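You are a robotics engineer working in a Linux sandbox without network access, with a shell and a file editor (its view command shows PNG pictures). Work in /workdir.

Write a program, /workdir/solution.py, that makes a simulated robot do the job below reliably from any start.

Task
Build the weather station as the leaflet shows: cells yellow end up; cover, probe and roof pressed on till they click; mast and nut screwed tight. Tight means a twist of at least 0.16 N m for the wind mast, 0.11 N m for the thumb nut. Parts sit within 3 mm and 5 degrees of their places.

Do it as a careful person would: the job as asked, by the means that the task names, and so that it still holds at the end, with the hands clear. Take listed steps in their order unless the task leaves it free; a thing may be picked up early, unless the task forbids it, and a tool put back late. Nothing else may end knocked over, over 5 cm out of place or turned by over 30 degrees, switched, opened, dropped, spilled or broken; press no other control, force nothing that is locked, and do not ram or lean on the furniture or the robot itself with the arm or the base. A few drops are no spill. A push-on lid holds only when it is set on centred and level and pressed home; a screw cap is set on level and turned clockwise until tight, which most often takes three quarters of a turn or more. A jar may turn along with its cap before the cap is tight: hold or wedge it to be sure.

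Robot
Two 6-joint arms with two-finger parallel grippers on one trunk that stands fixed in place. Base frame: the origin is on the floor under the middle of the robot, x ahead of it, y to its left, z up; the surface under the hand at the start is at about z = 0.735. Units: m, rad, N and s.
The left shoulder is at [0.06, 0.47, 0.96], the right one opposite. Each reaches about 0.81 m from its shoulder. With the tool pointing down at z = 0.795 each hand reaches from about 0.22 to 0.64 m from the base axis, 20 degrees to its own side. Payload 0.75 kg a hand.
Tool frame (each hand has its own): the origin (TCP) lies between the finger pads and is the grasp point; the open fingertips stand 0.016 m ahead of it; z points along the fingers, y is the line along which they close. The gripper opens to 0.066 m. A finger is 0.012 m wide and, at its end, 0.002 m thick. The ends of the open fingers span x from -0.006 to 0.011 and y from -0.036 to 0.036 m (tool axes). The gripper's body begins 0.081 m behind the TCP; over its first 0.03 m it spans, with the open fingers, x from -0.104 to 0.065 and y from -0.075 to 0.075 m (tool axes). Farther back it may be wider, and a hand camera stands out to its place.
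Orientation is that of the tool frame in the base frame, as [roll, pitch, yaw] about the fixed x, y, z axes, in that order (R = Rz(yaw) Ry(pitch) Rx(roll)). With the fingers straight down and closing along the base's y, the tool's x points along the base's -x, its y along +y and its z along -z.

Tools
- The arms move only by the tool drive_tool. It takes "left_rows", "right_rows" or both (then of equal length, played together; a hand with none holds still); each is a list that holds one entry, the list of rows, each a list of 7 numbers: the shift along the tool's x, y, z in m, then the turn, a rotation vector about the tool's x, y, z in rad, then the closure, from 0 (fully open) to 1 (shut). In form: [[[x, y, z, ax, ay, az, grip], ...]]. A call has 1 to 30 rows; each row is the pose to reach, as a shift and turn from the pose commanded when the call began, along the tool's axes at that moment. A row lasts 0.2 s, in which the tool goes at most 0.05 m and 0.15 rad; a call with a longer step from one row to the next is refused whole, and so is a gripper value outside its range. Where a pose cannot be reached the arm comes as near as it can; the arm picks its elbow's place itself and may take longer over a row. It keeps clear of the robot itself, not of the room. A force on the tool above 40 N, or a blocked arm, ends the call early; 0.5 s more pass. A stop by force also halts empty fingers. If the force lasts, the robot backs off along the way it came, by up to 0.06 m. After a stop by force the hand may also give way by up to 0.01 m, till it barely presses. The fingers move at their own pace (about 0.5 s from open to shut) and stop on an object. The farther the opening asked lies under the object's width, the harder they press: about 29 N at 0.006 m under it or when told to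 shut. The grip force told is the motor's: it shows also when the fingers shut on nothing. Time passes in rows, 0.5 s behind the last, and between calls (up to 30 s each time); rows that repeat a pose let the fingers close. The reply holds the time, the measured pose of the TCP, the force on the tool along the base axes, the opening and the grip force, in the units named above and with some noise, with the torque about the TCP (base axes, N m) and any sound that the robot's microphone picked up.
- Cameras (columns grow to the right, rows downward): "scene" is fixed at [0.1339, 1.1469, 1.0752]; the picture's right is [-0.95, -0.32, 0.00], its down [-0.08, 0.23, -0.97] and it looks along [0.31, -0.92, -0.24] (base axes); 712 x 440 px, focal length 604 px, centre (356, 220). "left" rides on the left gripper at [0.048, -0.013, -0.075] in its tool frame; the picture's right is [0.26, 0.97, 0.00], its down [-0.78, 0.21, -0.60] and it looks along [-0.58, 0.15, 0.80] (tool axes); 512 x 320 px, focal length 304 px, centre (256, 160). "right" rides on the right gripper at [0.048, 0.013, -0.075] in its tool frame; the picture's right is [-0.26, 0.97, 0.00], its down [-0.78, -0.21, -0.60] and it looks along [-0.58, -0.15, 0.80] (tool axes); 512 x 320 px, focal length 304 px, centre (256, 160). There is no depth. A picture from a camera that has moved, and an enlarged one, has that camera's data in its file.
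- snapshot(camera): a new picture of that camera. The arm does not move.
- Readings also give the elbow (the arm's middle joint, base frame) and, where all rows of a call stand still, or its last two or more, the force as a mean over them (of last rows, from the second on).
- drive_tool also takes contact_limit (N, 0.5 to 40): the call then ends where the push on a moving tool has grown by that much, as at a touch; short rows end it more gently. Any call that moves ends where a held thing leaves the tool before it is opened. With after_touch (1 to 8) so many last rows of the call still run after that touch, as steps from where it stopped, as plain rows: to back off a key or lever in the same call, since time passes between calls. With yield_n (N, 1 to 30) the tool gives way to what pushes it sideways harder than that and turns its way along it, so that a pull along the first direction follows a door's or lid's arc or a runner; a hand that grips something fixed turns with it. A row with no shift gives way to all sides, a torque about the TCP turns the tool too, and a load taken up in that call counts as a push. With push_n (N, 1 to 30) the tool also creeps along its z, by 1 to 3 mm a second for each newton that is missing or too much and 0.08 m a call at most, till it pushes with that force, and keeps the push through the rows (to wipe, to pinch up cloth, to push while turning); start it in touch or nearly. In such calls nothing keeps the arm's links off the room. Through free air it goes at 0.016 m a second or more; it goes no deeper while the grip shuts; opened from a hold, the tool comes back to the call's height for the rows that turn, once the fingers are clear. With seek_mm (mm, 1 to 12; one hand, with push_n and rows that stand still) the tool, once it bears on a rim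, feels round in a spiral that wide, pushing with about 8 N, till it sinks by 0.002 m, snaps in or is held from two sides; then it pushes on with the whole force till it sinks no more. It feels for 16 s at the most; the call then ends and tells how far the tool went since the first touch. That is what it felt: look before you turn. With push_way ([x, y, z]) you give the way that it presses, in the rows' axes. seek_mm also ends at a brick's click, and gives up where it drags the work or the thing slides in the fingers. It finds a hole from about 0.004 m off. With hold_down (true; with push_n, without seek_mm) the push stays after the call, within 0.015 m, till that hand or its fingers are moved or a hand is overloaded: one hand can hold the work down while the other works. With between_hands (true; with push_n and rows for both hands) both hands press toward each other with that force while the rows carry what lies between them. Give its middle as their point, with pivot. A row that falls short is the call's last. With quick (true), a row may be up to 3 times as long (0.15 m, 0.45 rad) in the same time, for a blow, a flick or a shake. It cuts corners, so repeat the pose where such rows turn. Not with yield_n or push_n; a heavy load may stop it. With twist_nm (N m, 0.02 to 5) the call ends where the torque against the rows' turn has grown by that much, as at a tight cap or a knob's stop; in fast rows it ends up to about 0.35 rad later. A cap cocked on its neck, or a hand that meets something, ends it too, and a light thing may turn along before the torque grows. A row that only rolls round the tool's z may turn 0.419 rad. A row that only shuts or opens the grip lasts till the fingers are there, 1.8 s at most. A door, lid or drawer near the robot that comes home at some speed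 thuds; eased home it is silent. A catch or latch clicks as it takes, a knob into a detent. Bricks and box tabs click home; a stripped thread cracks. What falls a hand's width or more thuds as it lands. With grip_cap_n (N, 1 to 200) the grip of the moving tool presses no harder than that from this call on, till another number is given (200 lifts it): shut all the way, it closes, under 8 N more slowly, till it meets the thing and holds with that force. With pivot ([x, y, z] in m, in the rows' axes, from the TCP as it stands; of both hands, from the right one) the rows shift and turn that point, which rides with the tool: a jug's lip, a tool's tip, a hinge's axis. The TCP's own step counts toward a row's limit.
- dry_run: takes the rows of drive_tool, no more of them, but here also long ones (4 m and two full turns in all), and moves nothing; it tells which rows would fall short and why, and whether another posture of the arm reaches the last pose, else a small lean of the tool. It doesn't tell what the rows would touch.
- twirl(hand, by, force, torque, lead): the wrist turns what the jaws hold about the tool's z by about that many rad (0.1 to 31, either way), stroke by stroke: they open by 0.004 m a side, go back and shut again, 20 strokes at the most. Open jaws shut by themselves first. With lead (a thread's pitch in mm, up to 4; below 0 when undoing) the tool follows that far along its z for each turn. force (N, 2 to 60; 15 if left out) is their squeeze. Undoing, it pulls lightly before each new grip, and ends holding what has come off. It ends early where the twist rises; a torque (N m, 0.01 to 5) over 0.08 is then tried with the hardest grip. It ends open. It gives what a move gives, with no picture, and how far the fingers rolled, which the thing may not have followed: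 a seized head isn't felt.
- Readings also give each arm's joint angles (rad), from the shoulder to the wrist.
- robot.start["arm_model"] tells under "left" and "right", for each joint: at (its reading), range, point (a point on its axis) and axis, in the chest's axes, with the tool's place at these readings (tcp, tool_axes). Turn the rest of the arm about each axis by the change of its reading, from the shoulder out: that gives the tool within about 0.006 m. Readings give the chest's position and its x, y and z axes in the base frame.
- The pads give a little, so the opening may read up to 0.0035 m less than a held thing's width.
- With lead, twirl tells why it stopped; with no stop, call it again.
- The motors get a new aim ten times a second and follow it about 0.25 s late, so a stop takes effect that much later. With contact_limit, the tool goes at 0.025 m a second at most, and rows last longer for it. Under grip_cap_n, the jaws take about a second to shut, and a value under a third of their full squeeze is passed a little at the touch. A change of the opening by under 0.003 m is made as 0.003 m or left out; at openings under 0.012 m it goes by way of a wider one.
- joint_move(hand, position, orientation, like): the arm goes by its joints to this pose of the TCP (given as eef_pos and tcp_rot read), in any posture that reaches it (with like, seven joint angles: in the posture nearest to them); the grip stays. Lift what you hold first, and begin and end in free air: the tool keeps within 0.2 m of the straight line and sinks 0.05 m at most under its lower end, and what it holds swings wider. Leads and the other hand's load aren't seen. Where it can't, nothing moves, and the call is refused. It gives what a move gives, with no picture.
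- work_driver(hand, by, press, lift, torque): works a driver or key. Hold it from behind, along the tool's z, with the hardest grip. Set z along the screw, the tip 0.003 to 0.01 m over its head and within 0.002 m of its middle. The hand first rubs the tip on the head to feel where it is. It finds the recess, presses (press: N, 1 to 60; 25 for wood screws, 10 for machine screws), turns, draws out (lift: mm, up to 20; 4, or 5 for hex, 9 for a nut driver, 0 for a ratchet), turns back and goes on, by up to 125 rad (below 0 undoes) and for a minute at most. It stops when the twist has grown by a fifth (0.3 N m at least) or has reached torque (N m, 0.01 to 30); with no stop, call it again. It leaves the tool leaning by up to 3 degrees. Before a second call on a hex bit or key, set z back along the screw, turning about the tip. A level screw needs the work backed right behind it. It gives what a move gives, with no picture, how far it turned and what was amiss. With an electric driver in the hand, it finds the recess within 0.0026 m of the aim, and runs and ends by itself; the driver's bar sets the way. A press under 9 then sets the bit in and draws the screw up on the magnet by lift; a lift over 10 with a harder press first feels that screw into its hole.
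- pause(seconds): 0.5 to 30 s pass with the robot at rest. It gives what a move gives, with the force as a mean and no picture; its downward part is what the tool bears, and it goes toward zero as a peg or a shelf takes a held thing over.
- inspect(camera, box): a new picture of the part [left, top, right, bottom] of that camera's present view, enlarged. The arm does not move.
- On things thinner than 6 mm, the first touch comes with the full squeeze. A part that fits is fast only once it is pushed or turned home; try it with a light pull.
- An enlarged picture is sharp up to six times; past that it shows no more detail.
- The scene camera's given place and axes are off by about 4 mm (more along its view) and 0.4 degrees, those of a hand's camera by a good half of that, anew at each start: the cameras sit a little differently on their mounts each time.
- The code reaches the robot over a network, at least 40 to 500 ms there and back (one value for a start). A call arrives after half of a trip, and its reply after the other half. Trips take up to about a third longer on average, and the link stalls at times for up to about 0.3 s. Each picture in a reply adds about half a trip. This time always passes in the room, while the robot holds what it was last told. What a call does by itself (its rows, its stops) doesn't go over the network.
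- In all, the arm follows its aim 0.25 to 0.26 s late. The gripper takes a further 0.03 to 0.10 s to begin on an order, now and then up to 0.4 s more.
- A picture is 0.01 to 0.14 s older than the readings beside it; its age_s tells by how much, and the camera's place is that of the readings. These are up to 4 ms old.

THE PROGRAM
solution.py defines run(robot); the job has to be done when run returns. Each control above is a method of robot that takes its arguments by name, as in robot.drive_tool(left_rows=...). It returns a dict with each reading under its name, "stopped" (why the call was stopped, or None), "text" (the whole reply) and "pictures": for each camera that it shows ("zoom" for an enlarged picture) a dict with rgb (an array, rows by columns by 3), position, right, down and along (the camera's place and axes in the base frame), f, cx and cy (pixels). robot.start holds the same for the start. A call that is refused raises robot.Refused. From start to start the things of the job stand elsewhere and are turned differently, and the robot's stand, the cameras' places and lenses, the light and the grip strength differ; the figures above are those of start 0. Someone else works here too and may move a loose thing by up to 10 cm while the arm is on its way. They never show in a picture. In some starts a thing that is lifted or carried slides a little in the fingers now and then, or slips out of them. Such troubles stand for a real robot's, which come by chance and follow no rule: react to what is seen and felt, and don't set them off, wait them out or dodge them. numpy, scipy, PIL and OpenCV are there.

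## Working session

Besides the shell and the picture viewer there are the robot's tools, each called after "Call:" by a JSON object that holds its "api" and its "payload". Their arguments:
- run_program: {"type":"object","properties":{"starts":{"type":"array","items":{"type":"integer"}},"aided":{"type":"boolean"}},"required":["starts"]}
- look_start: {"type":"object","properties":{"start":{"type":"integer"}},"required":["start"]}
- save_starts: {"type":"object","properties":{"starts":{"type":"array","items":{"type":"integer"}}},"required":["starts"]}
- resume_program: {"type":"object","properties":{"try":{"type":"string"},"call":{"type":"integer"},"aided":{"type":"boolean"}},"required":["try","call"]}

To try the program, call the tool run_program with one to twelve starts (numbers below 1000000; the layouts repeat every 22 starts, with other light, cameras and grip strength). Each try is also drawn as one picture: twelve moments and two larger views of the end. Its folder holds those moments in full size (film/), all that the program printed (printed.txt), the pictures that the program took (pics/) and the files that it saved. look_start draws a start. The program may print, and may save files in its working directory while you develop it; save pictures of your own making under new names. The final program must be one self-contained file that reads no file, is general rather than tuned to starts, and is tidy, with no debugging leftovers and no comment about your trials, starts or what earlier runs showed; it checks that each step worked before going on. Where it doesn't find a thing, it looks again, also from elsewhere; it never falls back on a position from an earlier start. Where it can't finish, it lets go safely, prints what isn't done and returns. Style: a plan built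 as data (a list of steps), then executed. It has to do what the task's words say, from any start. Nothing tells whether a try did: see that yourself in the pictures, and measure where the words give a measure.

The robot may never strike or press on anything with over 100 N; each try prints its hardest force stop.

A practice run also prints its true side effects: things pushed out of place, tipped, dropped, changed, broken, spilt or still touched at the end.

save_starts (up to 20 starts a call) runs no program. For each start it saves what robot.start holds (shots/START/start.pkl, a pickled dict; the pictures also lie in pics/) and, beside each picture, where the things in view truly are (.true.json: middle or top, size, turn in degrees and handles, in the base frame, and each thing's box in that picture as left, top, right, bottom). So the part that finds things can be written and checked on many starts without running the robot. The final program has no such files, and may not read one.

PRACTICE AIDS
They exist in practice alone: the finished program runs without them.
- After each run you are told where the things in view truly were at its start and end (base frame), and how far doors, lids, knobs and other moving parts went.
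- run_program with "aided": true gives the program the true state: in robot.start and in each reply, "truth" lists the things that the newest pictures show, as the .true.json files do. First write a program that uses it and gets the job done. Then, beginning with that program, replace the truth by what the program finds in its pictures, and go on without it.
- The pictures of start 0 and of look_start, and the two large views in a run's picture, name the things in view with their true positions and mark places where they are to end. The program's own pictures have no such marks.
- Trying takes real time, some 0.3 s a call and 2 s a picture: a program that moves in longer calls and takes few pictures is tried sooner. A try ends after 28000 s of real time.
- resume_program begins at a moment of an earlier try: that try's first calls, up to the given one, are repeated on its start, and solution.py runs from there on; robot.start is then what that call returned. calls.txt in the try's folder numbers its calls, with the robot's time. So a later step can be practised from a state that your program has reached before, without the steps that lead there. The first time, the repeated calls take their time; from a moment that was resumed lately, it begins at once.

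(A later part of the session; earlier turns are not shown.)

```bash
cd /workdir && cat src/h_grasp.py src/i_bench.py src/j_plan.py src/k_build.py
```

```text
# ------------------------------------------------------------ choosing grasps

PAD = np.array([3.5, 0, 9]) * MM        # the point between the pads that is set on a part's axis
TIP_HEIGHT, BACK_OFF, LIFT, JAW_PLAY, REGRASP_COST = 2 * MM, 45 * MM, 30 * MM, 12 * MM, 3.0
TILTS = (0, 10, 20, 28, 35, 40, 44, 48, 51, 54, 57, 61, 66, 73, 80, 90, 100)
# For each part: the jaws' span and the height of the fingers' lowest corner on it (mm),
# and, if it is not round there, the azimuth from which the hand comes.
GRIPS = {
    "cell": [(14, 36, None)], "cover": [(27.4, 36, 0), (46.6, 36, 90)], "probe": [(13.6, 34, None)],
    "louvre": [(52, 2, None)], "roof": [(52, 2, None)], "tube": [(34, 42, None)], "funnel": [(52, 21, None)],
    "mast": [(18, 80, None)], "rotor": [(21.6, 20, None)], "ring": [(22, 2, None)], "vane": [(22, 14, None)],
    "nut": [(26, 2.5, None)],
}
# The same for lying parts, with heights from their axis; then the place along that axis,
# and whether the jaws close on the part's ends.
LYING_GRIPS = {
    "cell": [(14, -5, None, 24, False), (47.6, -5, None, 23.8, True)],
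    "cover": [(46.6, 0, 90, 27.5, False), (27.4, 6, 0, 27.5, False), (55, 3, 90, 27.5, True), (55, 13, 0, 27.5, True)],
    "probe": [(13.6, -4.8, None, 36, False)], "tube": [(34, -7, None, 35, False)], "mast": [(18, -6, None, 60, False)],
}


@dataclass(frozen=True)
class Style:
    """A way to hold a part, whatever its turn about its own axis; lengths in mm."""
    tilt: float
    roll: float
    span: float
    low: float
    azimuth: float
    along: float = None
    endwise: bool = False

    @property
    def opening(self):
        return min(self.span * MM + JAW_PLAY, FULL_OPENING)

    def grip(self):
        """The hand's pose in the part's frame, at azimuth zero."""
        height = self.low + 5.3 * abs(math.sin(self.tilt)) + 6 * abs(math.cos(self.tilt))
        grip = pose((0, 0, height * MM), pointing(0, self.tilt, self.roll)) @ pose(-PAD)
        if self.along is None:
            return grip
        return pose((0, 0, self.along * MM), rot_y(90 * DEG) @ rot_z(90 * DEG * self.endwise)) @ grip

    def hands(self, T):
        """The poses from which the hand may take a part at T, with its jaws about level."""
        if self.azimuth is None:
            azimuths = heading(T[2, :2]) + np.arange(0, 1 if self.endwise else 360, 7.5) * DEG
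        else:
            azimuths = self.azimuth * DEG + np.array([0, math.pi])
        ups = np.c_[T[2, 0] * np.cos(azimuths) + T[2, 1] * np.sin(azimuths),
                    T[2, 1] * np.cos(azimuths) - T[2, 0] * np.sin(azimuths),
                    np.full(len(azimuths), T[2, 2])] @ self.grip[:3, :3]
        usable = (np.abs(ups[:, 1]) < 0.3) & (ups[:, 2] < -0.25)
        return [T @ pose(rotation=rot_z(azimuth)) @ self.grip for azimuth in azimuths[usable]]


@functools.cache
def styles(kind):
    ways = list(itertools.product(TILTS, GRIPS[kind]))
    ways += itertools.product(range(-56, 57, 7), LYING_GRIPS.get(kind, ()))
    return [Style(tilt * DEG, roll, *grip) for tilt, grip in ways for roll in (0, math.pi)]


@dataclass
class Hold:
    """A hand's pose on a part, and the shift by which the open hand gets clear of it."""
    cost: float
    arm: Arm = None
    style: Style = None
    hand: np.ndarray = None
    away: np.ndarray = None


def strain(q):
    """A cost that grows toward the joints' limits and the singular postures."""
    room = np.minimum(q - JOINT_LOW, JOINT_HIGH - q)
    return float([1.5, 1.5, 4, 1.5, 3, 1.5] @ np.exp(-room / [0.1, 0.1, 0.17, 0.1, 0.13, 0.1]))


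def off_ground(T, width, mat):
    """The hand's pose, raised if need be to keep the fingertips off the ground; None if too far."""
    tips = np.vstack([piece.points for w in (width, width - JAW_PLAY) for piece in hand_shape(round(w / MM)).solids[:2]])
    need = TIP_HEIGHT - heights_over_ground(apply(T, tips), mat).min()
    return shifted(T, UP * max(need, 0)) if need < 5 * MM else None


class Site:
    """A pose at which a part is taken or set down, with the best hold there for each arm and style.

    `rise` is the way straight up from there, and `sweep` the turn that a screw needs before it is let go.
    With `spins`, the part may come to stand there turned any way about its axis.
    """

    def __init__(self, thing, rooms, rise=LIFT, sweep=0.0, spins=False):
        self.thing, self.rooms, self.rise, self.sweep, self.spins = thing, rooms, rise, sweep, spins

    def swept(self, hand):
        return turned(hand, -self.sweep * self.thing.T[:3, 2], self.thing.T[:3, 3])

    def fits(self, hand, style, away):
        """Whether the fingers can get to the part and close on it without meeting the rest of it."""
        tests = [(1, 0.0, 4 * MM)]
        if not (self.spins and self.thing.kind in ("rotor", "vane")):
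            tests += [(0, (style.span + 4) * MM, 0.2 * MM)] + [(share, style.opening, 2 * MM) for share in (0, 0.3, 0.6)]
        return all(hand_shape(round(width / MM)).distance(
            apply(inv(shifted(hand, share * away)) @ self.thing.T, self.thing.shape.skin)).min() > margin
            for share, width, margin in tests)

    def options(self, arm, style, hands):
        """The holds that are within the arm's range, each with the joint angles that it passes."""
        for hand in hands:
            hand = None if arm.joints(hand) is None else off_ground(hand, style.opening, self.rooms[arm].mat)
            if hand is None:
                continue
            last = self.swept(hand)
            poses = [hand, shifted(hand, UP * self.rise), shifted(hand, UP * self.rise / 2)]
            poses += [between(hand, last, 0.5), last] if self.sweep else []
            slant = 2 * (hand[2, 2] + 1) + (hand[2, 1] / 0.2) ** 2 + 0.3 * bool(style.roll) + style.endwise
            for away, extra in ((-BACK_OFF * last[:3, 2], 0), (LIFT * UP, 0.3), (-1.7 * BACK_OFF * last[:3, 2], 0.4)):
                path = [arm.joints(T) for T in poses + [shifted(last, away / 2), shifted(last, away)]]
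                if all(q is not None for q in path) and np.ptp(path, axis=0).max() < 1 + 2 * self.sweep:
                    cost = slant + extra + (strain(path[0]) + max(map(strain, path))) / 2
                    yield Hold(cost, arm, style, hand, away), path

    def best(self, arm, style, hands):
        """The cheapest hold, among these poses of the hand, that is within reach and clear."""
        room, best = self.rooms[arm], Hold(math.inf)
        for hold, path in sorted(self.options(arm, style, hands), key=lambda option: option[0].cost):
            spare = 10 * MM if hold.cost < best.cost else 0
            for q in path:
                spare = room.spare(q, style.opening, spare, low=True) if spare > 0 else 0
            hold.cost += 2.5 * (1 - spare / (10 * MM)) ** 2
            if spare > 0 and hold.cost < best.cost and self.fits(self.swept(hold.hand), style, hold.away) \
                    and room.spare(path[-1], 0, 3 * MM) >= 3 * MM:
                best = hold
        return best

    def holds(self):
        found = [self.best(arm, style, style.hands(self.thing.T))
                 for arm in self.rooms for style in styles(self.thing.kind)]
        return {(hold.arm, hold.style): hold for hold in found if hold.arm}


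def cheapest(start, goal):
    """The best way to carry a part from one site to another: its cost, and the hold at the start."""
    ways = [(hold.cost + goal.holds[key].cost, hold) for key, hold in start.holds.items() if key in goal.holds]
    return min(ways, key=lambda way: way[0], default=(math.inf, None))


def first_leg(start, goal, stages):
    """How to take a part, and where to carry it next, on its cheapest way to the goal."""
    (cost, hold), following = cheapest(start, goal), goal
    if cost > REGRASP_COST + 2 and start.holds:
        stages = stages()
        rest = {site: cheapest(site, goal)[0] + REGRASP_COST for site in stages}
        for _ in range(3):
            for site in stages:
                first, way = cheapest(start, site)
                if first + rest[site] < cost:
                    cost, hold, following = first + rest[site], way, site
            if hold:
                break
            rest = {site: min(cheapest(site, s)[0] + rest[s] for s in stages) + REGRASP_COST for site in stages}
    if hold is None:
        raise Trouble(f"no hand can bring the {start.thing.kind} to its place")
    return hold, following


# --------------------------------------------------------- knowing the bench

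# Poses of a hand for the survey: x, y to its own side, z, azimuth, tilt, roll.
SURVEY = [(.25, .48, 1.05, 15, -18, 0), (.34, .42, 1.07, 60, -8, 0), (.37, .52, 1.07, 0, 0, 0),
          (.50, .44, 1.05, 65, 0, 0), (.50, .52, 1.05, 0, 5, 0), (.55, .58, 1.02, 0, 0, 85),
          (.55, .42, 1.03, 0, 15, 45), (.44, .36, 1.07, -30, 15, 0), (.38, .46, 1.03, -90, 0, 0),
          (.25, .30, 1.05, 10, -20, 0), (.25, .06, 1.04, 0, -16, 0), (.36, .20, 1.08, 0, 0, -45),
          (.48, .22, 1.05, -25, 10, 0), (.54, .24, 1.01, -60, 25, -30), (.50, .12, 1.03, -10, 28, 0),
          (.44, .10, 1.08, 20, 20, 30), (.36, .06, 1.05, 0, 0, 0), (.42, .00, 1.02, -45, 25, -45),
          (.40, .22, 1.00, -80, 20, -50), (.50, .34, 1.00, 0, 0, 100)]
PARKED = (.25, .45, 1.08, 0, 0, 0)
TABLE_HEIGHT = 0.735
# Neighbourhoods in which a part may be set down to be taken anew.
STAGING = [(0.36, 0.0), (0.40, 0.20), (0.40, -0.20), (0.42, 0.42), (0.42, -0.42)]


def posture(arm, x, y, z, azimuth, tilt, roll):
    R = pointing(arm.side * azimuth * DEG, tilt * DEG, arm.side * roll * DEG)
    return inverse(arm.shoulder, pose((x, arm.side * y, z), R))


class Bench:
    """The two arms, and what is known of the things before them."""

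    def __init__(self, robot):
        self.arms = [Arm(robot, name) for name in HANDS]
        self.chance = np.random.default_rng(0)
        self.mat = self.base = None
        self.fixtures, self.loose, self.built = [], [], []

    def other(self, arm):
        return self.arms[arm is self.arms[0]]

    def things(self, *without):
        return [thing for thing in [self.base] + self.fixtures + self.built + self.loose if thing not in without]

    def scene(self, viewer):
        """All that may show in a picture of this arm's camera, but for its own fingers."""
        return self.things() + self.other(viewer).body()

    def room(self, arm, *without, alone=False):
        return Room(arm, self.mat, self.things(arm.load, *without), None if alone else self.other(arm))

    # Moving about

    def go(self, arm, q):
        """Takes an arm round all obstacles to these joint angles."""
        path = self.room(arm).route(q, self.chance)
        if path is None and self.park(self.other(arm)):
            path = self.room(arm).route(q, self.chance)
        if path is None:
            raise Trouble(f"the {arm.name} arm finds no free way")
        arm.follow([via for via in path for _ in range(2)][:-1], 0.7 if arm.load else 1.0)

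    def park(self, arm):
        """Takes an empty hand out of the way; tells whether it had to move."""
        q = posture(arm, *PARKED)
        if arm.load or np.abs(arm.q - q).max() < 0.1:
            return False
        path = self.room(arm).route(q, self.chance)
        if path:
            arm.follow([via for via in path for _ in range(2)][:-1])
        return bool(path)

    # Looking

    def survey(self):
        """Each hand in turn takes pictures of its half of the table."""
        views = []
        for arm in self.arms:
            self.other(arm).follow([posture(self.other(arm), *PARKED)])
            for place in SURVEY:
                arm.follow([posture(arm, *place)] * 2)
                views.append(arm.look())
        self.arms[-1].follow([posture(self.arms[-1], *PARKED)])
        return views

    def take_stock(self, wanted):
        """Calibrates the arms, and finds the board and the parts."""
        views = self.survey()
        for arm in self.arms:
            own = [view for view in views if view.arm is arm]
            seat_camera(arm, own)
            arm.gain[:] = balance(own, TABLE_HEIGHT)
            for view in own:
                arm.finish(view)
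        tracks = find_tracks(views)
        calibrate(self.arms, views, tracks)
        mat, _ = find_board(views, TABLE_HEIGHT)
        levelling = turned(np.eye(4), swing(mat.T[:3, 2], UP), mat.T[:3, 3])
        calibrate(self.arms, views, tracks, shifted(levelling, UP * (TABLE_HEIGHT + MAT_THICKNESS - mat.T[2, 3])))
        self.mat, self.base = find_board(views, TABLE_HEIGHT)
        self.fixtures = [Thing(kind, self.mat.T) for kind in HOLDERS + ["leaflet"]]
        self.loose = search(wanted, views, self.mat, self.things())

    def viewpoints(self, arm, ball, points, elevation, taken):
        """Joint angles from which the camera sees these points, the best first.

        The best are near, at about this elevation, and look across the lines of sight already taken.
        """
        target, scene = Thing("ball", pose(ball[0]), Shape(block("black", *[(-ball[1] / MM, ball[1] / MM)] * 3))), self.scene(arm)
        unmount, nearest, rated = inv(arm.true_mount), 0.165 + ball[1], []
        for azimuth, rise in itertools.product(np.arange(0, 360, 15) * DEG, np.array([16, 26, 37, 50, 64, 80]) * DEG):
            axes = rot_z(azimuth) @ rot_y(math.pi / 2 + rise) @ rot_z(-math.pi / 2)
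            reachable = [(distance, q) for distance in nearest + np.array([0, 0.05, 0.11, 0.18]) for roll in (0, -0.6, 0.6)
                         for q in [arm.joints(pose(ball[0] - distance * axes[:, 2], axes @ rot_z(roll)) @ unmount)]
                         if q is not None]
            if reachable:
                eye = View(np.zeros((1, 1, 3)), 1, (0, 0), pose(ball[0] - (nearest + 0.05) * axes[:, 2], axes))
                open_view = np.ones(len(points), bool)
                for piece, T in in_line(eye, target, scene):
                    origin, local = apply(inv(T), eye.T[:3, 3]), apply(inv(T), points)
                    open_view &= (piece.entry(origin, local - origin) > 0.98) | (piece.distance(local) < MM)
                across = min([norm(np.cross(axes[:2, 2].tolist() + [0], unit(sight * [1, 1, 0]))) / math.cos(rise)
                              for sight in taken], default=1)
                worth = 3 * open_view.mean() + 2.5 * min(across, 0.9) - ((rise - elevation) / 0.5) ** 2
                rated += [(worth - 4 * distance - 0.4 * strain(q) - 0.12 * np.abs(q - arm.q).max(), q)
                          for distance, q in reachable]
        return [q for _, q in sorted(rated, key=lambda item: -item[0])]

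    def go_to_see(self, arm, ball, points, elevation, taken=()):
        """Takes the camera to the best free viewpoint; returns the line of sight from there."""
        room = self.room(arm)
        free = (q for q in self.viewpoints(arm, ball, points, elevation, taken)
                if room.spare(q, FULL_OPENING, 20 * MM) >= 20 * MM)
        for q in itertools.islice(free, 4):
            path = room.route(q, self.chance)
            if path:
                arm.follow([via for via in path for _ in range(2)])
                return ball[0] - (arm.hand @ arm.true_mount)[:3, 3]
        raise Trouble(f"the {arm.name} camera finds no place to look from")

    def views_of(self, arm, ball, points, elevation, count=2):
        """Enlarged pictures of a ball (middle, radius) from different sides."""
        if arm.width < FULL_OPENING - 4 * MM:
            arm.open_to(FULL_OPENING)
        sights, views = [], []
        for _ in range(count):
            sights.append(self.go_to_see(arm, ball, points, elevation, sights))
            views.append(arm.look(*ball))
        return views

    # Places to set things down

    def stages(self, thing, rooms):
        """Sites on free ground at which this part would rest."""
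        others = [t for t in self.things(thing) if t.kind != "leaflet"]
        tree = cKDTree(np.vstack([apply(t.T, t.shape.skin)[:, :2] for t in others]))
        grid = np.array(list(itertools.product(np.arange(0.30, 0.56, 0.01), np.arange(-0.55, 0.56, 0.01))))
        local = apply(inv(self.mat.T), np.c_[grid, np.zeros(len(grid))])
        inside = (self.mat.shape.points[:, :2].max(0) - np.abs(local[:, :2])).min(1)
        free = tree.query(grid)[0] - thing.shape.radius
        usable = (free > 12 * MM) & (np.abs(inside) > min(thing.shape.radius, 45 * MM) + 10 * MM)
        sites = []
        for zone in STAGING:
            worth = np.where(usable, np.minimum(free, 0.07) - 0.25 * np.linalg.norm(grid - zone, axis=1), -1)
            k = np.argmax(worth)
            place = np.r_[grid[k], self.mat.T[2, 3] - (MAT_THICKNESS if inside[k] < 0 else 0)]
            for about_x, about_y, steps in STAGE_RESTS[thing.kind] if usable[k] else ():
                for yaw in np.arange(steps) * 2 * math.pi / steps:
                    R = rot_z(yaw) @ rot_y(about_y * DEG) @ rot_x(about_x * DEG)
                    sites.append(Site(thing.at(resting(thing.kind, R, place)), rooms, spins=True))
        return sites


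STAGE_RESTS = {kind: [(0, 0, 1)] for kind in GRIPS} | {
    "cell": [(0, 0, 1), (0, 90, 12)], "cover": [(0, 0, 9), (90, 0, 12), (0, 90, 12)], "probe": [(0, 90, 12)],
    "tube": [(0, 0, 1), (0, 90, 12)], "funnel": [(0, 0, 1), (0, 59, 12)], "mast": [(0, 94, 12)],
    "nut": [(0, 0, 1), (0, 90, 12)]}


# ------------------------------------------------------------------ the plan

@dataclass(frozen=True)
class Step:
    """A part goes on or into its host, down a guide of `travel` mm to `place` (mm, in the host's frame)."""
    part: str
    host: str
    place: tuple
    travel: float
    finish: str = "set"
    torque: float = 0.0


PLAN = [
    Step("cell", "base", (HOLDER - CELL_STEP, 0, 28), 32),
    Step("cell", "base", (HOLDER + CELL_STEP, 0, 28), 32),
    Step("cover", "base", (HOLDER, 0, 26), 50, "click"),
    Step("probe", "base", (TEMP, 0, 37.5), 6, "click"),
    Step("louvre", "probe", (0, 0, 0), 72),
    Step("louvre", "probe", (0, 0, 13), 59),
    Step("louvre", "probe", (0, 0, 26), 46),
    Step("louvre", "probe", (0, 0, 39), 33),
    Step("roof", "probe", (0, 0, 55), 17, "click"),
    Step("tube", "base", (RAIN, 0, 26), 17.5),
    Step("funnel", "tube", (0, 0, 61.5), 8.5),
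    Step("mast", "base", (WIND, 0, 27.5), 10, "screw", 0.16),
    Step("rotor", "mast", (0, 0, 97.5), 72.5),
    Step("ring", "mast", (0, 0, 127.5), 42.5),
    Step("vane", "mast", (0, 0, 135.5), 34.5),
    Step("nut", "mast", (0, 0, 160), 10, "screw", 0.11),
]
HOVER, FIRST_TURN = 12 * MM, 45 * DEG


# ------------------------------------------------------------------ handling

def note(*_):
    pass


def keep(*_):
    pass


def sample(thing, count=40):
    return apply(thing.T, thing.shape.skin[::max(1, len(thing.shape.skin) // count)])


class Builder(Bench):
    """Takes the parts and puts them in their places."""

    def host(self, step):
        return next(thing for thing in [self.base] + self.built if thing.kind == step.host)

    def seat(self, step):
        return self.host(step).T @ pose(np.array(step.place) * MM)

    def nearest_arm(self, point):
        return min(self.arms, key=lambda arm: norm(point - arm.shoulder))

    def examine(self, thing):
        """Fits a loose part to new close pictures; returns them."""
        arm = self.nearest_arm(thing.middle)
        self.park(self.other(arm))
        views = self.views_of(arm, (thing.middle, thing.shape.radius + 12 * MM), sample(thing), 42 * DEG)
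        before = thing.T.copy()
        fit({thing: resting_belief(thing, self.mat, 4 * MM)}, views, self.scene(arm), (6, 4, 2.5, 1.5))
        support = fit({thing: grounded_belief(thing, self.mat)}, views, self.scene(arm), (2, 1.2, 0.8, 0.5))
        note("examine", thing.kind, support[thing], colouring(thing, views, self.scene(arm)), d6(before, thing.T))
        keep("look_" + thing.kind, views, [thing], self.scene(arm))
        return views

    def pick(self, thing, hold, views):
        arm, style = hold.arm, hold.style
        grip = inv(thing.T) @ hold.hand
        self.park(self.other(arm))
        arm.open_to(style.opening)
        self.go(arm, arm.joints(shifted(hold.hand, hold.away)))
        view, before = arm.look(), thing.T.copy()
        support = fit({thing: belief(thing, 0.8 * MM, 0.005)}, [view], self.scene(arm), (2, 1.2, 0.8), 0.3 * MM)
        note("pre", support[thing], colouring(thing, [view], self.scene(arm)), d6(before, thing.T))
        keep("pre_" + thing.kind, [view], [thing], self.scene(arm))
        hand = thing.T @ grip
        near = shifted(hand, 7 * MM * unit(hold.away))
        arm.slide(near)
        note("near", mm(apply(near, PAD) - apply(arm.hand, PAD)), mm(arm.settle(near, PAD, np.array([1, 1, 1.5]) * MM, 3)))
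        arm.slide(hand)
        note("at", mm(apply(hand, PAD) - apply(arm.hand, PAD)), mm(arm.settle(hand, PAD, np.array([1, 1, 0.8]) * MM, 3)), d6(arm.hand, hand))
        arm.open_to(0)
        note("width", mm(arm.width), style.span, d6(arm.hand, hand))
        if not -5 < arm.width / MM - style.span < 3:
            raise Trouble(f"the fingers did not get the {thing.kind}")
        across, middle = arm.hand[:3, 1], apply(thing.T, [0, 0, apply(grip, PAD)[2]])
        thing.T = shifted(thing.T, across * (across @ (arm.hand[:3, 3] - middle)))
        arm.hold(thing)
        arm.slide(shifted(arm.hand, UP * LIFT))
        note("lifted", mm(arm.width))

    def hold_at(self, site, arm, style):
        """The best pose at this site for the hand that holds its part."""
        turns = (0, 180) if arm.load.kind == "cover" else np.arange(0, 360, 5)
        hold = site.best(arm, style, [site.thing.T @ pose(rotation=rot_z(turn * DEG)) @ inv(arm.grip) for turn in turns])
        if hold.arm is None:
            raise Trouble(f"the {arm.load.kind} cannot be set down as it is held")
        return hold

    def measure_load(self, arm, step):
        """Looks at the held part over its seat with both cameras, and notes how it sits in the hand."""
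        thing, host, watcher = arm.load, self.host(step), self.other(arm)
        entry = apply(self.seat(step), [0, 0, step.travel * MM])
        top = apply(thing.T, [0, 0, min(thing.shape.height, 0.08)])
        ball = (entry + top) / 2 - UP * 8 * MM, max(norm(top - entry) / 2 + 16 * MM, min(thing.shape.radius, 0.05) + 8 * MM)
        points = np.vstack([sample(thing, 30), entry + circle(12 * MM, 0, 12)])
        views = self.views_of(watcher, ball, points, 26 * DEG)
        before, hb, bb = thing.T.copy(), host.T.copy(), self.base.T.copy()
        scene = self.scene(watcher)
        beliefs = {self.base: belief(self.base, 0.5 * MM, 0.002), host: belief(host, 0.5 * MM, 0.002 if host is self.base else 0.01)}
        fit(beliefs, views, scene, (3, 2, 1.2), 1 * MM)
        beliefs[thing] = belief(thing, 2 * MM, (0.04, 0.1, 0.04), arm.hand[:3, :3])
        support = fit(beliefs, views, scene, (5, 3, 2, 1.2, 0.8, 0.5), 1 * MM)
        note("measure", support[thing], support[host], "in hand", d6(inv(arm.hand) @ before, inv(arm.hand) @ thing.T), "base", d6(bb, self.base.T), "host", d6(hb, host.T))
        keep("hover_" + thing.kind, views + [arm.look()], [thing] + [t for t in beliefs if t is not thing], scene)
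        arm.hold(thing)

    def over(self, arm, step, height):
        """The hand's pose that holds its part straight over the seat, so far above its home."""
        seat, T = self.seat(step), arm.load.T
        turn = heading(seat[:3, :3].T @ rot(swing(T[:3, 2], seat[:3, 2])) @ T[:3, 0])
        turn = math.pi * round(turn / math.pi) if step.part == "cover" else turn
        return seat @ pose((0, 0, height), rot_z(turn)) @ inv(arm.grip)

    def offset(self, arm, step):
        """Where the held part's foot is, seen from its seat."""
        return apply(inv(self.seat(step)), arm.load.T[:3, 3])

    def fetch(self, step):
        """Brings the step's part over its seat."""
        seat = self.seat(step)
        thing = min((t for t in self.loose if t.kind == step.part), key=lambda t: norm(t.middle - seat[:3, 3]))
        while True:
            views = self.examine(thing)
            rooms = {arm: self.room(arm, thing, alone=True) for arm in self.arms}
            goal = Site(thing.at(seat), rooms, step.travel * MM + HOVER, FIRST_TURN * (step.finish == "screw"), True)
            hold, site = first_leg(Site(thing, rooms), goal, lambda: self.stages(thing, rooms))
            note("hold", hold.arm.name, hold.style.tilt / DEG, hold.style, hold.cost, "direct" if site is goal else site.thing.T[:3, 3])
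            arm = hold.arm
            self.pick(thing, hold, views)
            if site is goal:
                hold = self.hold_at(goal, arm, hold.style)
                self.go(arm, arm.joints(shifted(hold.hand, UP * goal.rise)))
                return hold
            self.set_down(arm, site, hold.style)

    def set_down(self, arm, site, style):
        if lean(site.thing.T) < 0.1 and arm.load.kind != "cover":
            hold = self.hold_at(site, arm, style)
        else:
            hold = site.holds[arm, style]
        self.go(arm, arm.joints(shifted(hold.hand, UP * LIFT)))
        low = heights_over_ground(apply(hold.hand @ arm.grip, arm.load.shape.points), self.mat).min()
        hand = shifted(hold.hand, -UP * low)
        arm.slide(shifted(hand, UP * 6 * MM))
        arm.settle(shifted(hand, UP * 6 * MM), PAD, np.array([3, 3, 1]) * MM, 3)
        arm.slide(shifted(hand, -UP * 0.5 * MM), 0.15, free=False)
        note("down", d6(arm.hand, hand))
        self.let_go(hold)

    def let_go(self, hold):
        arm = hold.arm
        arm.hold(None)
        arm.open_to(hold.style.opening)
        arm.slide(shifted(arm.hand, hold.away))
```

```bash
cd /workdir && cat src/c_fit.py src/d_calib.py
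```

```text
# ------------------------------------------------------- pictures and fitting

def sigmoid(x):
    return 0.5 + 0.5 * np.tanh(0.5 * x)


def likeness(rgb, colour):
    """How much balanced pixels look like a colour of the kit, from 0 to 1."""
    r, g, b = np.moveaxis(np.log(rgb + 6.0), -1, 0)
    light, warm = np.log(rgb.mean(-1) + 6.0), r - b
    if colour == "blue":
        return sigmoid((-warm - 0.35) / 0.09)
    if colour == "red":
        return sigmoid((r - g - 0.60) / 0.07)
    if colour == "yellow":
        return sigmoid((g - b - 0.58) / 0.07) * sigmoid((0.42 - (r - g)) / 0.05)
    if colour == "mat":
        return sigmoid((r - g - 0.23) / 0.02) * sigmoid((0.5 - (r - g)) / 0.04) * sigmoid((warm - 0.5) / 0.05)
    if colour == "black":
        return sigmoid((math.log(68) - light) / 0.16) * sigmoid((0.5 - warm) / 0.1)
    if colour == "shade":
        return np.full(light.shape, 0.6)
    plain = sigmoid((0.21 - warm) / 0.05) * sigmoid((warm + 0.4) / 0.06)
    if colour == "white":
        return plain * sigmoid((light - math.log(115)) / 0.2)
    return plain * sigmoid((light - math.log(66)) / 0.16)


def contrast_cues(rgb, colour):
    """Measures that fall by about 1 where a part of this colour gives way to its background."""
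    r, g, b = np.moveaxis(np.log(rgb + 6.0), -1, 0)
    light, warm = np.log(rgb.mean(-1) + 6.0), r - b
    return np.array({"blue": [-warm / 0.3], "red": [(r - g) / 0.25], "yellow": [(g - b) / 0.25],
                     "black": [-(light + 0.6 * warm) / 0.5], "shade": [-light / 0.25],
                     "white": [-abs(warm) / 0.15, light / 0.4], "grey": [-abs(warm) / 0.2, light / 0.7],
                     "mat": [(r - g) / 0.12, -light / 0.4]}[colour])


class View:
    """A picture with its camera's pose, and the mask of what no hand hides."""

    def __init__(self, rgb, f, centre, T, arm=None, q=None):
        self.rgb, self.f, self.centre, self.T = np.asarray(rgb), f, np.asarray(centre, float), T
        self.arm, self.q = arm, q
        self.size = np.array(self.rgb.shape[1::-1])
        self.free = np.ones(self.rgb.shape[:2], bool)
        self.gain = np.ones(3, np.float32)

    def project(self, points):
        local = (np.asarray(points) - self.T[:3, 3]) @ self.T[:3, :3]
        return local[..., :2] / np.maximum(local[..., 2:], 0.004) * self.f + self.centre

    def rays(self, pixels):
        return np.c_[(pixels - self.centre) / self.f, np.ones(len(pixels))] @ self.T[:3, :3].T

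    def depth(self, points):
        return (np.asarray(points) - self.T[:3, 3]) @ self.T[:3, 2]

    def shows(self, pixels):
        """Whether pixels lie in the picture, clear of the hands."""
        inside = ((pixels >= 1) & (pixels < self.size - 1)).all(-1)
        u, v = np.moveaxis(np.clip(pixels, 0, self.size - 1).astype(int), -1, 0)
        return inside & self.free[v, u]

    def colours(self, pixels):
        """The balanced colours at a two-dimensional array of pixels."""
        return cv2.remap(self.rgb, (pixels - 0.5).astype(np.float32), None, cv2.INTER_LINEAR,
                         borderMode=cv2.BORDER_REPLICATE) * self.gain

    def cover(self, point_sets, grow=0):
        """The mask of the pixels that these convex point sets cover."""
        mask = np.zeros(self.free.shape, np.uint8)
        for points in point_sets:
            if self.depth(points).max() > 0.01:
                corners = np.clip(self.project(points) - 0.5, -30000, 30000) * 16
                cv2.fillConvexPoly(mask, cv2.convexHull(corners.astype(np.int32)), 1, shift=4)
        if grow:
            return cv2.distanceTransform(1 - mask, cv2.DIST_L2, 3) <= grow
        return mask > 0


def in_line(view, thing, others):
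    """The (piece, pose) pairs of other things that the view shows close to this thing."""
    eye, found = view.T[:3, 3], []
    sight = thing.middle - eye

    def close(middle, radius):
        offset = middle - eye
        angle = math.acos(max(-1.0, min(1.0, unit(offset) @ unit(sight))))
        return angle < 1.1 * (radius / norm(offset) + thing.shape.radius / norm(sight))

    for other in others:
        if other is not thing and close(other.middle, other.shape.radius):
            found += [(p, other.T) for p in other.shape.solids if close(apply(other.T, p.middle), p.radius)]
    return found


def outline(view, thing, around, count=90):
    """Points on the thing's visible contours: places, outward normals, piece numbers."""
    eye, shape, found = view.T[:3, 3], thing.shape, []
    spacing = max(2.0, 6 * shape.radius * view.f / view.depth(thing.middle) / count)
    for number, piece in enumerate(shape.pieces):
        points = apply(thing.T, piece.points)
        if piece.facing is not None and unit(eye - points[0]) @ thing.T[:3, :3] @ piece.facing < 0.3:
            continue
        pixels = view.project(points)
        first = cv2.convexHull(pixels.astype(np.float32), returnPoints=False)[:, 0]
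        second = np.roll(first, -1)
        sides = pixels[second] - pixels[first]
        lengths = np.linalg.norm(sides, axis=1) + 1e-9
        ends = np.cumsum(lengths)
        along = np.arange(spacing / 2, ends[-1], spacing)
        k = np.searchsorted(ends, along)
        share = (1 - (ends[k] - along) / lengths[k])[:, None]
        found.append(np.c_[points[first[k]] * (1 - share) + points[second[k]] * share,
                           sides[k][:, ::-1] * [1, -1] / lengths[k, None], np.full(len(k), number)])
    found = np.vstack(found)
    found = found[view.shows(view.project(found[:, :3]))]
    places, normals, numbers = found[:, :3], found[:, 3:5], found[:, 5].astype(int)
    colours = np.array([p.colour for p in shape.pieces])[numbers]
    depth = view.depth(places)
    rays = view.rays(view.project(places) + normals * np.maximum(1.0, 0.3 * MM * view.f / depth)[:, None])
    visible = np.ones(len(places), bool)
    for piece, T in [(p, thing.T) for p in shape.solids] + around:
        entry = piece.entry((eye - T[:3, 3]) @ T[:3, :3], rays @ T[:3, :3])
        visible &= (entry > depth - 1.5 * MM) & ~(np.isfinite(entry) & (colours == piece.colour))
    return places[visible], normals[visible], numbers[visible]


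def find_edges(view, pixels, normals, colours, reach):
    """Searches along each normal for the edge of that colour: offsets in pixels, and weights."""
    step, side = max(0.5, reach / 12), 4
    count = math.ceil(reach / step) + side + 1
    offsets = np.arange(-count, count + 1) * step
    line = pixels[:, None] + offsets[None, :, None] * normals[:, None]
    across = normals[:, None, ::-1] * [1, -1] * step
    rgb = sum(view.colours(line + k * across) for k in (-1.5, 0, 1.5)) / 3
    level = np.sqrt(rgb + 8.0)
    level = np.concatenate([level, 1.5 * (level[..., :1] - level[..., 2:])], -1)
    slope = np.linalg.norm(ndimage.gaussian_filter1d(level, 1.0, axis=1, order=1), axis=2)
    fitting = np.full(slope.shape, 0.6)
    for colour in set(colours) - {"steel"}:
        smooth = ndimage.uniform_filter1d(rgb[colours == colour], 3, axis=1)
        cue, like = contrast_cues(smooth, colour), likeness(smooth, colour)
        drop = (np.roll(cue, side - 1, 2) - np.roll(cue, 1 - side, 2)).max(0).clip(0, 1)
        fitting[colours == colour] = drop * (0.35 + 0.65 * np.roll(like, side - 1, 1)) \
            * (1 - 0.7 * np.roll(like, 1 - side, 1))
    peak = (slope >= np.roll(slope, 1, 1)) & (slope >= np.roll(slope, -1, 1)) & (np.abs(offsets) <= reach)
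    clear = ndimage.minimum_filter1d(view.shows(line), 2 * side - 1, axis=1)
    strength = slope / (slope + 0.25) * fitting * peak * clear
    best = np.argmax(strength * np.exp(-0.5 * (offsets / reach) ** 2), 1).clip(1, len(offsets) - 2)
    rows = np.arange(len(best))
    a, b, c = (slope[rows, best + k] for k in (-1, 0, 1))
    fine = np.clip(0.5 * (a - c) / np.minimum(a - 2 * b + c, -1e-6), -0.5, 0.5)
    weight = strength[rows, best]
    return offsets[best] + fine * step, np.where(weight > 0.08, weight, 0.0)


def belief(thing, shift, turn, axes=np.eye(3)):
    """A prior for fit(): the present pose, with its spread along and about the given axes."""
    frame = np.kron(np.eye(2), axes)
    spread = np.r_[np.broadcast_to(shift, 3), np.broadcast_to(turn, 3)]
    return thing.T.copy(), frame @ np.diag(spread ** -2.0) @ frame.T


def fit(beliefs, views, scene=(), reaches=(3, 2, 1.2, 0.8), wobble=0.4 * MM):
    """Moves things until their contours lie on the pictures' edges.

    `beliefs` maps each thing to its prior, `reaches` are the search widths in mm,
    and each picture may shift as a whole by about `wobble`.  Returns, for each
    thing, the share of its contour points that found an edge, and their number.
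    """
    things = list(beliefs)
    scene = things + [t for t in scene if t not in beliefs]
    around = {(i, j): in_line(view, thing, scene) for i, thing in enumerate(things) for j, view in enumerate(views)}
    size, slips = 6 * len(things) + 2 * len(views), np.zeros((len(views), 2))
    for reach in np.array(reaches) * MM:
        terms = []
        for (i, j), pieces in around.items():
            thing, view = things[i], views[j]
            if view.depth(thing.middle) < 0.03:
                continue
            pieces = in_line(view, thing, scene) if len(things) > 1 else pieces
            places, normals, numbers = outline(view, thing, pieces)
            if len(places) < 4:
                continue
            scale = view.f / view.depth(thing.middle)
            pixels, wide = view.project(places), max(reach * scale, 1.6)
            colours = np.array([p.colour for p in thing.shape.pieces])[numbers]
            offsets, weights = find_edges(view, pixels + slips[j] * scale, normals, colours, wide)
            back = np.c_[normals, -((pixels - view.centre) * normals).sum(1) / view.f] @ view.T[:3, :3].T
            back *= (view.f / view.depth(places))[:, None]
            J = np.zeros((len(places), size))
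            J[:, 6 * i:6 * i + 6] = np.c_[back, np.cross(places - thing.middle, back)]
            J[:, size - 2 * len(views) + 2 * j:][:, :2] = normals * scale
            noise = math.hypot(0.3, 0.08 * MM * scale) * math.sqrt(max(1.0, len(places) / 12))
            terms.append((i, J, offsets, weights / noise ** 2, max(0.25 * wide, 0.6), scale))
        H0, g0 = np.zeros((size, size)), np.zeros(size)
        for i, thing in enumerate(things):
            T, stiffness = beliefs[thing]
            centre = pose(thing.shape.middle)
            H0[6 * i:6 * i + 6, 6 * i:6 * i + 6] = stiffness
            g0[6 * i:6 * i + 6] = stiffness @ difference(thing.T @ centre, T @ centre)
        rest = np.arange(6 * len(things), size)
        H0[rest, rest], g0[rest] = wobble ** -2, -slips.ravel() * wobble ** -2
        step = np.zeros(size)
        for soft in (4, 2, 1, 1, 1):
            H, g = H0.copy(), g0.copy()
            for _, J, offsets, weights, width, _ in terms:
                w = weights / (1 + ((offsets - J @ step) / (soft * width)) ** 2) ** 2
                H, g = H + J.T * w @ J, g + J.T * w @ offsets
            step = np.linalg.solve(H, g)
        for i, thing in enumerate(things):
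            thing.T = shifted(turned(thing.T, step[6 * i + 3:6 * i + 6], thing.middle), step[6 * i:6 * i + 3])
        slips += step[rest].reshape(-1, 2)
    support = {}
    for i, thing in enumerate(things):
        hits = [(weights > 0) & (np.abs(offsets - J @ step) < max(0.9, 0.45 * MM * scale))
                for k, J, offsets, weights, _, scale in terms if k == i]
        hits = np.concatenate(hits) if hits else np.zeros(1, bool)
        support[thing] = float(hits.mean()), int(hits.sum())
    return support


# --------------------------------------------------------------- calibration

def find_tracks(views):
    """Features that several views share, as lists of (view index, ray)."""
    sift, found = cv2.SIFT_create(nfeatures=700, contrastThreshold=0.025), []
    for view in views:
        grey = cv2.cvtColor(view.rgb, cv2.COLOR_RGB2GRAY)
        grey = cv2.resize(grey, None, fx=2, fy=2, interpolation=cv2.INTER_CUBIC)
        free = cv2.resize(view.free.astype(np.uint8), grey.shape[::-1])
        keys, traits = sift.detectAndCompute(grey, cv2.erode(free, np.ones((13, 13))))
        pixels = (np.array([k.pt for k in keys]).reshape(-1, 2) + 0.25) / 2
        found.append(((pixels - view.centre) / view.f, traits))
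    parent, matcher = {}, cv2.BFMatcher()

    def root(node):
        while parent.setdefault(node, node) != node:
            parent[node] = node = parent[parent[node]]
        return node

    for i, j in itertools.combinations(range(len(views)), 2):
        (rays_i, traits_i), (rays_j, traits_j) = found[i], found[j]
        if min(len(rays_i), len(rays_j)) < 15 or views[i].T[:3, 2] @ views[j].T[:3, 2] < 0.7:
            continue
        pairs = np.array([(a.queryIdx, a.trainIdx) for a, b in matcher.knnMatch(traits_i, traits_j, k=2)
                          if a.distance < 0.65 * b.distance])
        if len(pairs) < 12:
            continue
        _, good = cv2.findEssentialMat(rays_i[pairs[:, 0]], rays_j[pairs[:, 1]], np.eye(3),
                                       cv2.RANSAC, 0.995, 0.7 / views[i].f)
        if good is not None and good.sum() >= 10:
            for a, b in pairs[good.ravel() > 0]:
                parent[root((i, a))] = root((j, b))
    groups = {}
    for node in list(parent):
        groups.setdefault(root(node), []).append(node)
    return [[(i, found[i][0][k]) for i, k in group] for group in groups.values()
            if 3 <= len(group) == len({i for i, _ in group})]


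def triangulate(rays):
    """The point nearest to (origin, direction) rays."""
    A, b = np.eye(3) * 1e-9, np.zeros(3)
    for origin, direction in rays:
        M = np.eye(3) - np.outer(unit(direction), unit(direction))
        A, b = A + M, b + M @ origin
    return np.linalg.solve(A, b)


def seat_camera(arm, views):
    """Finds where the camera sits on its hand from the fingertips that all views show."""
    mean = View(np.mean([v.rgb for v in views], 0, np.float32), views[0].f, views[0].centre, arm.mount)
    ends = [p.points[p.points[:, 2] > 0] for p in fingers("shade", arm.width / MM, FINGER_TIP)]
    mean.free = mean.cover(ends, grow=60)
    tips = Thing("fingers", np.eye(4), Shape(*fingers("shade", arm.width / MM, FINGER_TIP)))
    support, _ = fit({tips: belief(tips, 4 * MM, 0.003)}, [mean], (), (7, 5, 3, 2, 1, 0.6), 1e-6)[tips]
    if support < 0.6:
        raise Trouble(f"the {arm.name} camera does not show its fingertips")
    arm.mount = inv(tips.T) @ arm.mount


def calibrate(arms, views, tracks, levelling=None):
    """Bundle adjustment: finds each arm's joint offsets, and moves the views to their true places.

    `levelling` is a motion of the whole scene after which the features' heights are right.
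    """
    points = np.array([triangulate([(views[i].T[:3, 3], views[i].T[:3, :3] @ np.r_[ray, 1]) for i, ray in t])
                       for t in tracks]).reshape(-1, 3)
    keep = (points[:, 2] > 0.6) & (points[:, 2] < 1.1) & (np.abs(points[:, :2]).max(1) < 1.2)
    tracks, points = [t for t, k in zip(tracks, keep) if k], points[keep]
    if len(tracks) < 100:
        raise Trouble("the survey pictures share too few features to calibrate the arms")
    of_view = np.array([i for t in tracks for i, _ in t])
    of_point = np.array([j for j, t in enumerate(tracks) for _ in t])
    seen = np.array([ray for t in tracks for _, ray in t])
    n, m, f = len(views), len(tracks), views[0].f
    cameras = np.array([view.T for view in views])
    heights = None if levelling is None else apply(levelling, points)[:, 2]
    spread = np.r_[0.02, 0.02, 0.02, 0.06, 0.06, 0.1, [0.3 * MM] * 3, [0.005] * 3]
    errors = np.array([arm.errors for arm in arms])
    stiffness = np.r_[[0.3 * MM] * 3, [0.05 * DEG] * 3] ** -2.0
    size = 6 * n + errors.size

    for turn in range(0 if heights is None else 14, 24):
        R, offset = cameras[of_view, :3, :3], points[of_point] - cameras[of_view, :3, 3]
        local = np.einsum("nji,nj->ni", R, offset)
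        miss = (local[:, :2] / local[:, 2:] - seen) * f
        weight = 1 / (1 + (miss ** 2).sum(1) / max(0.4, 12 * 0.78 ** turn) ** 2) / 0.5 ** 2
        lens = np.zeros((len(seen), 2, 3))
        lens[:, 0, 0] = lens[:, 1, 1] = f / local[:, 2]
        lens[:, :, 2] = -f * local[:, :2] / local[:, 2:] ** 2
        by_point = lens @ R.transpose(0, 2, 1)
        by_camera = np.concatenate([-by_point, by_point @ skew(offset)], 2)
        wp = by_point.transpose(0, 2, 1) * weight[:, None, None]
        wc = by_camera.transpose(0, 2, 1) * weight[:, None, None]
        Hp, gp, mixed = np.tile(100 * np.eye(3), (m, 1, 1)), np.zeros((m, 3)), np.zeros((n, m, 6, 3))
        np.add.at(Hp, of_point, wp @ by_point)
        np.add.at(gp, of_point, (wp @ miss[..., None])[..., 0])
        if heights is not None:
            firmness = 1 / ((2 * MM) ** 2 + (points[:, 2] - heights) ** 2)
            Hp[:, 2, 2] += firmness
            gp[:, 2] += firmness * (points[:, 2] - heights)
        mixed[of_view, of_point] = wc @ by_point
        Hp = np.linalg.inv(Hp)
        reduced = (mixed @ Hp).transpose(0, 2, 1, 3).reshape(6 * n, -1)
        mixed = mixed.transpose(0, 2, 1, 3).reshape(6 * n, -1)
        H, g = np.zeros((size, size)), np.zeros(size)
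        H[:6 * n, :6 * n], g[:6 * n] = -reduced @ mixed.T, -reduced @ gp.ravel()
        H[6 * n:, 6 * n:] = np.diag(np.tile(spread ** -2.0, len(arms)))
        g[6 * n:] = (errors / spread ** 2).ravel()
        for i, view in enumerate(views):
            own, mine, a = np.arange(6 * i, 6 * i + 6), of_view == i, arms.index(view.arm)
            H[np.ix_(own, own)] += (wc[mine] @ by_camera[mine]).sum(0)
            g[own] += (wc[mine] @ miss[mine][..., None]).sum(0).ravel()
            model = view.arm.camera_at(view.q, errors[a])
            slopes = [difference(model, view.arm.camera_at(view.q, errors[a] + d)) / 1e-4
                      for d in 1e-4 * np.eye(len(spread))]
            J = np.c_[np.eye(6), -np.array(slopes).T]
            both = np.r_[own, 6 * n + a * len(spread) + np.arange(len(spread))]
            H[np.ix_(both, both)] += J.T * stiffness @ J
            g[both] += J.T * stiffness @ difference(model, cameras[i])
        step = -np.linalg.solve(H, g)
        points -= (Hp @ (gp + (mixed.T @ step[:6 * n]).reshape(m, 3))[..., None])[..., 0]
        errors += step[6 * n:].reshape(errors.shape)
        for T, d in zip(cameras, step[:6 * n].reshape(n, 6)):
            T[:] = pose(T[:3, 3] + d[:3], rot(d[3:]) @ T[:3, :3])
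    if np.median(np.linalg.norm(miss, axis=1)) > 0.8:
        raise Trouble("the arms' calibration did not settle")
    for arm, error in zip(arms, errors):
        arm.errors = error
    for view, T in zip(views, cameras):
        view.T = T
```

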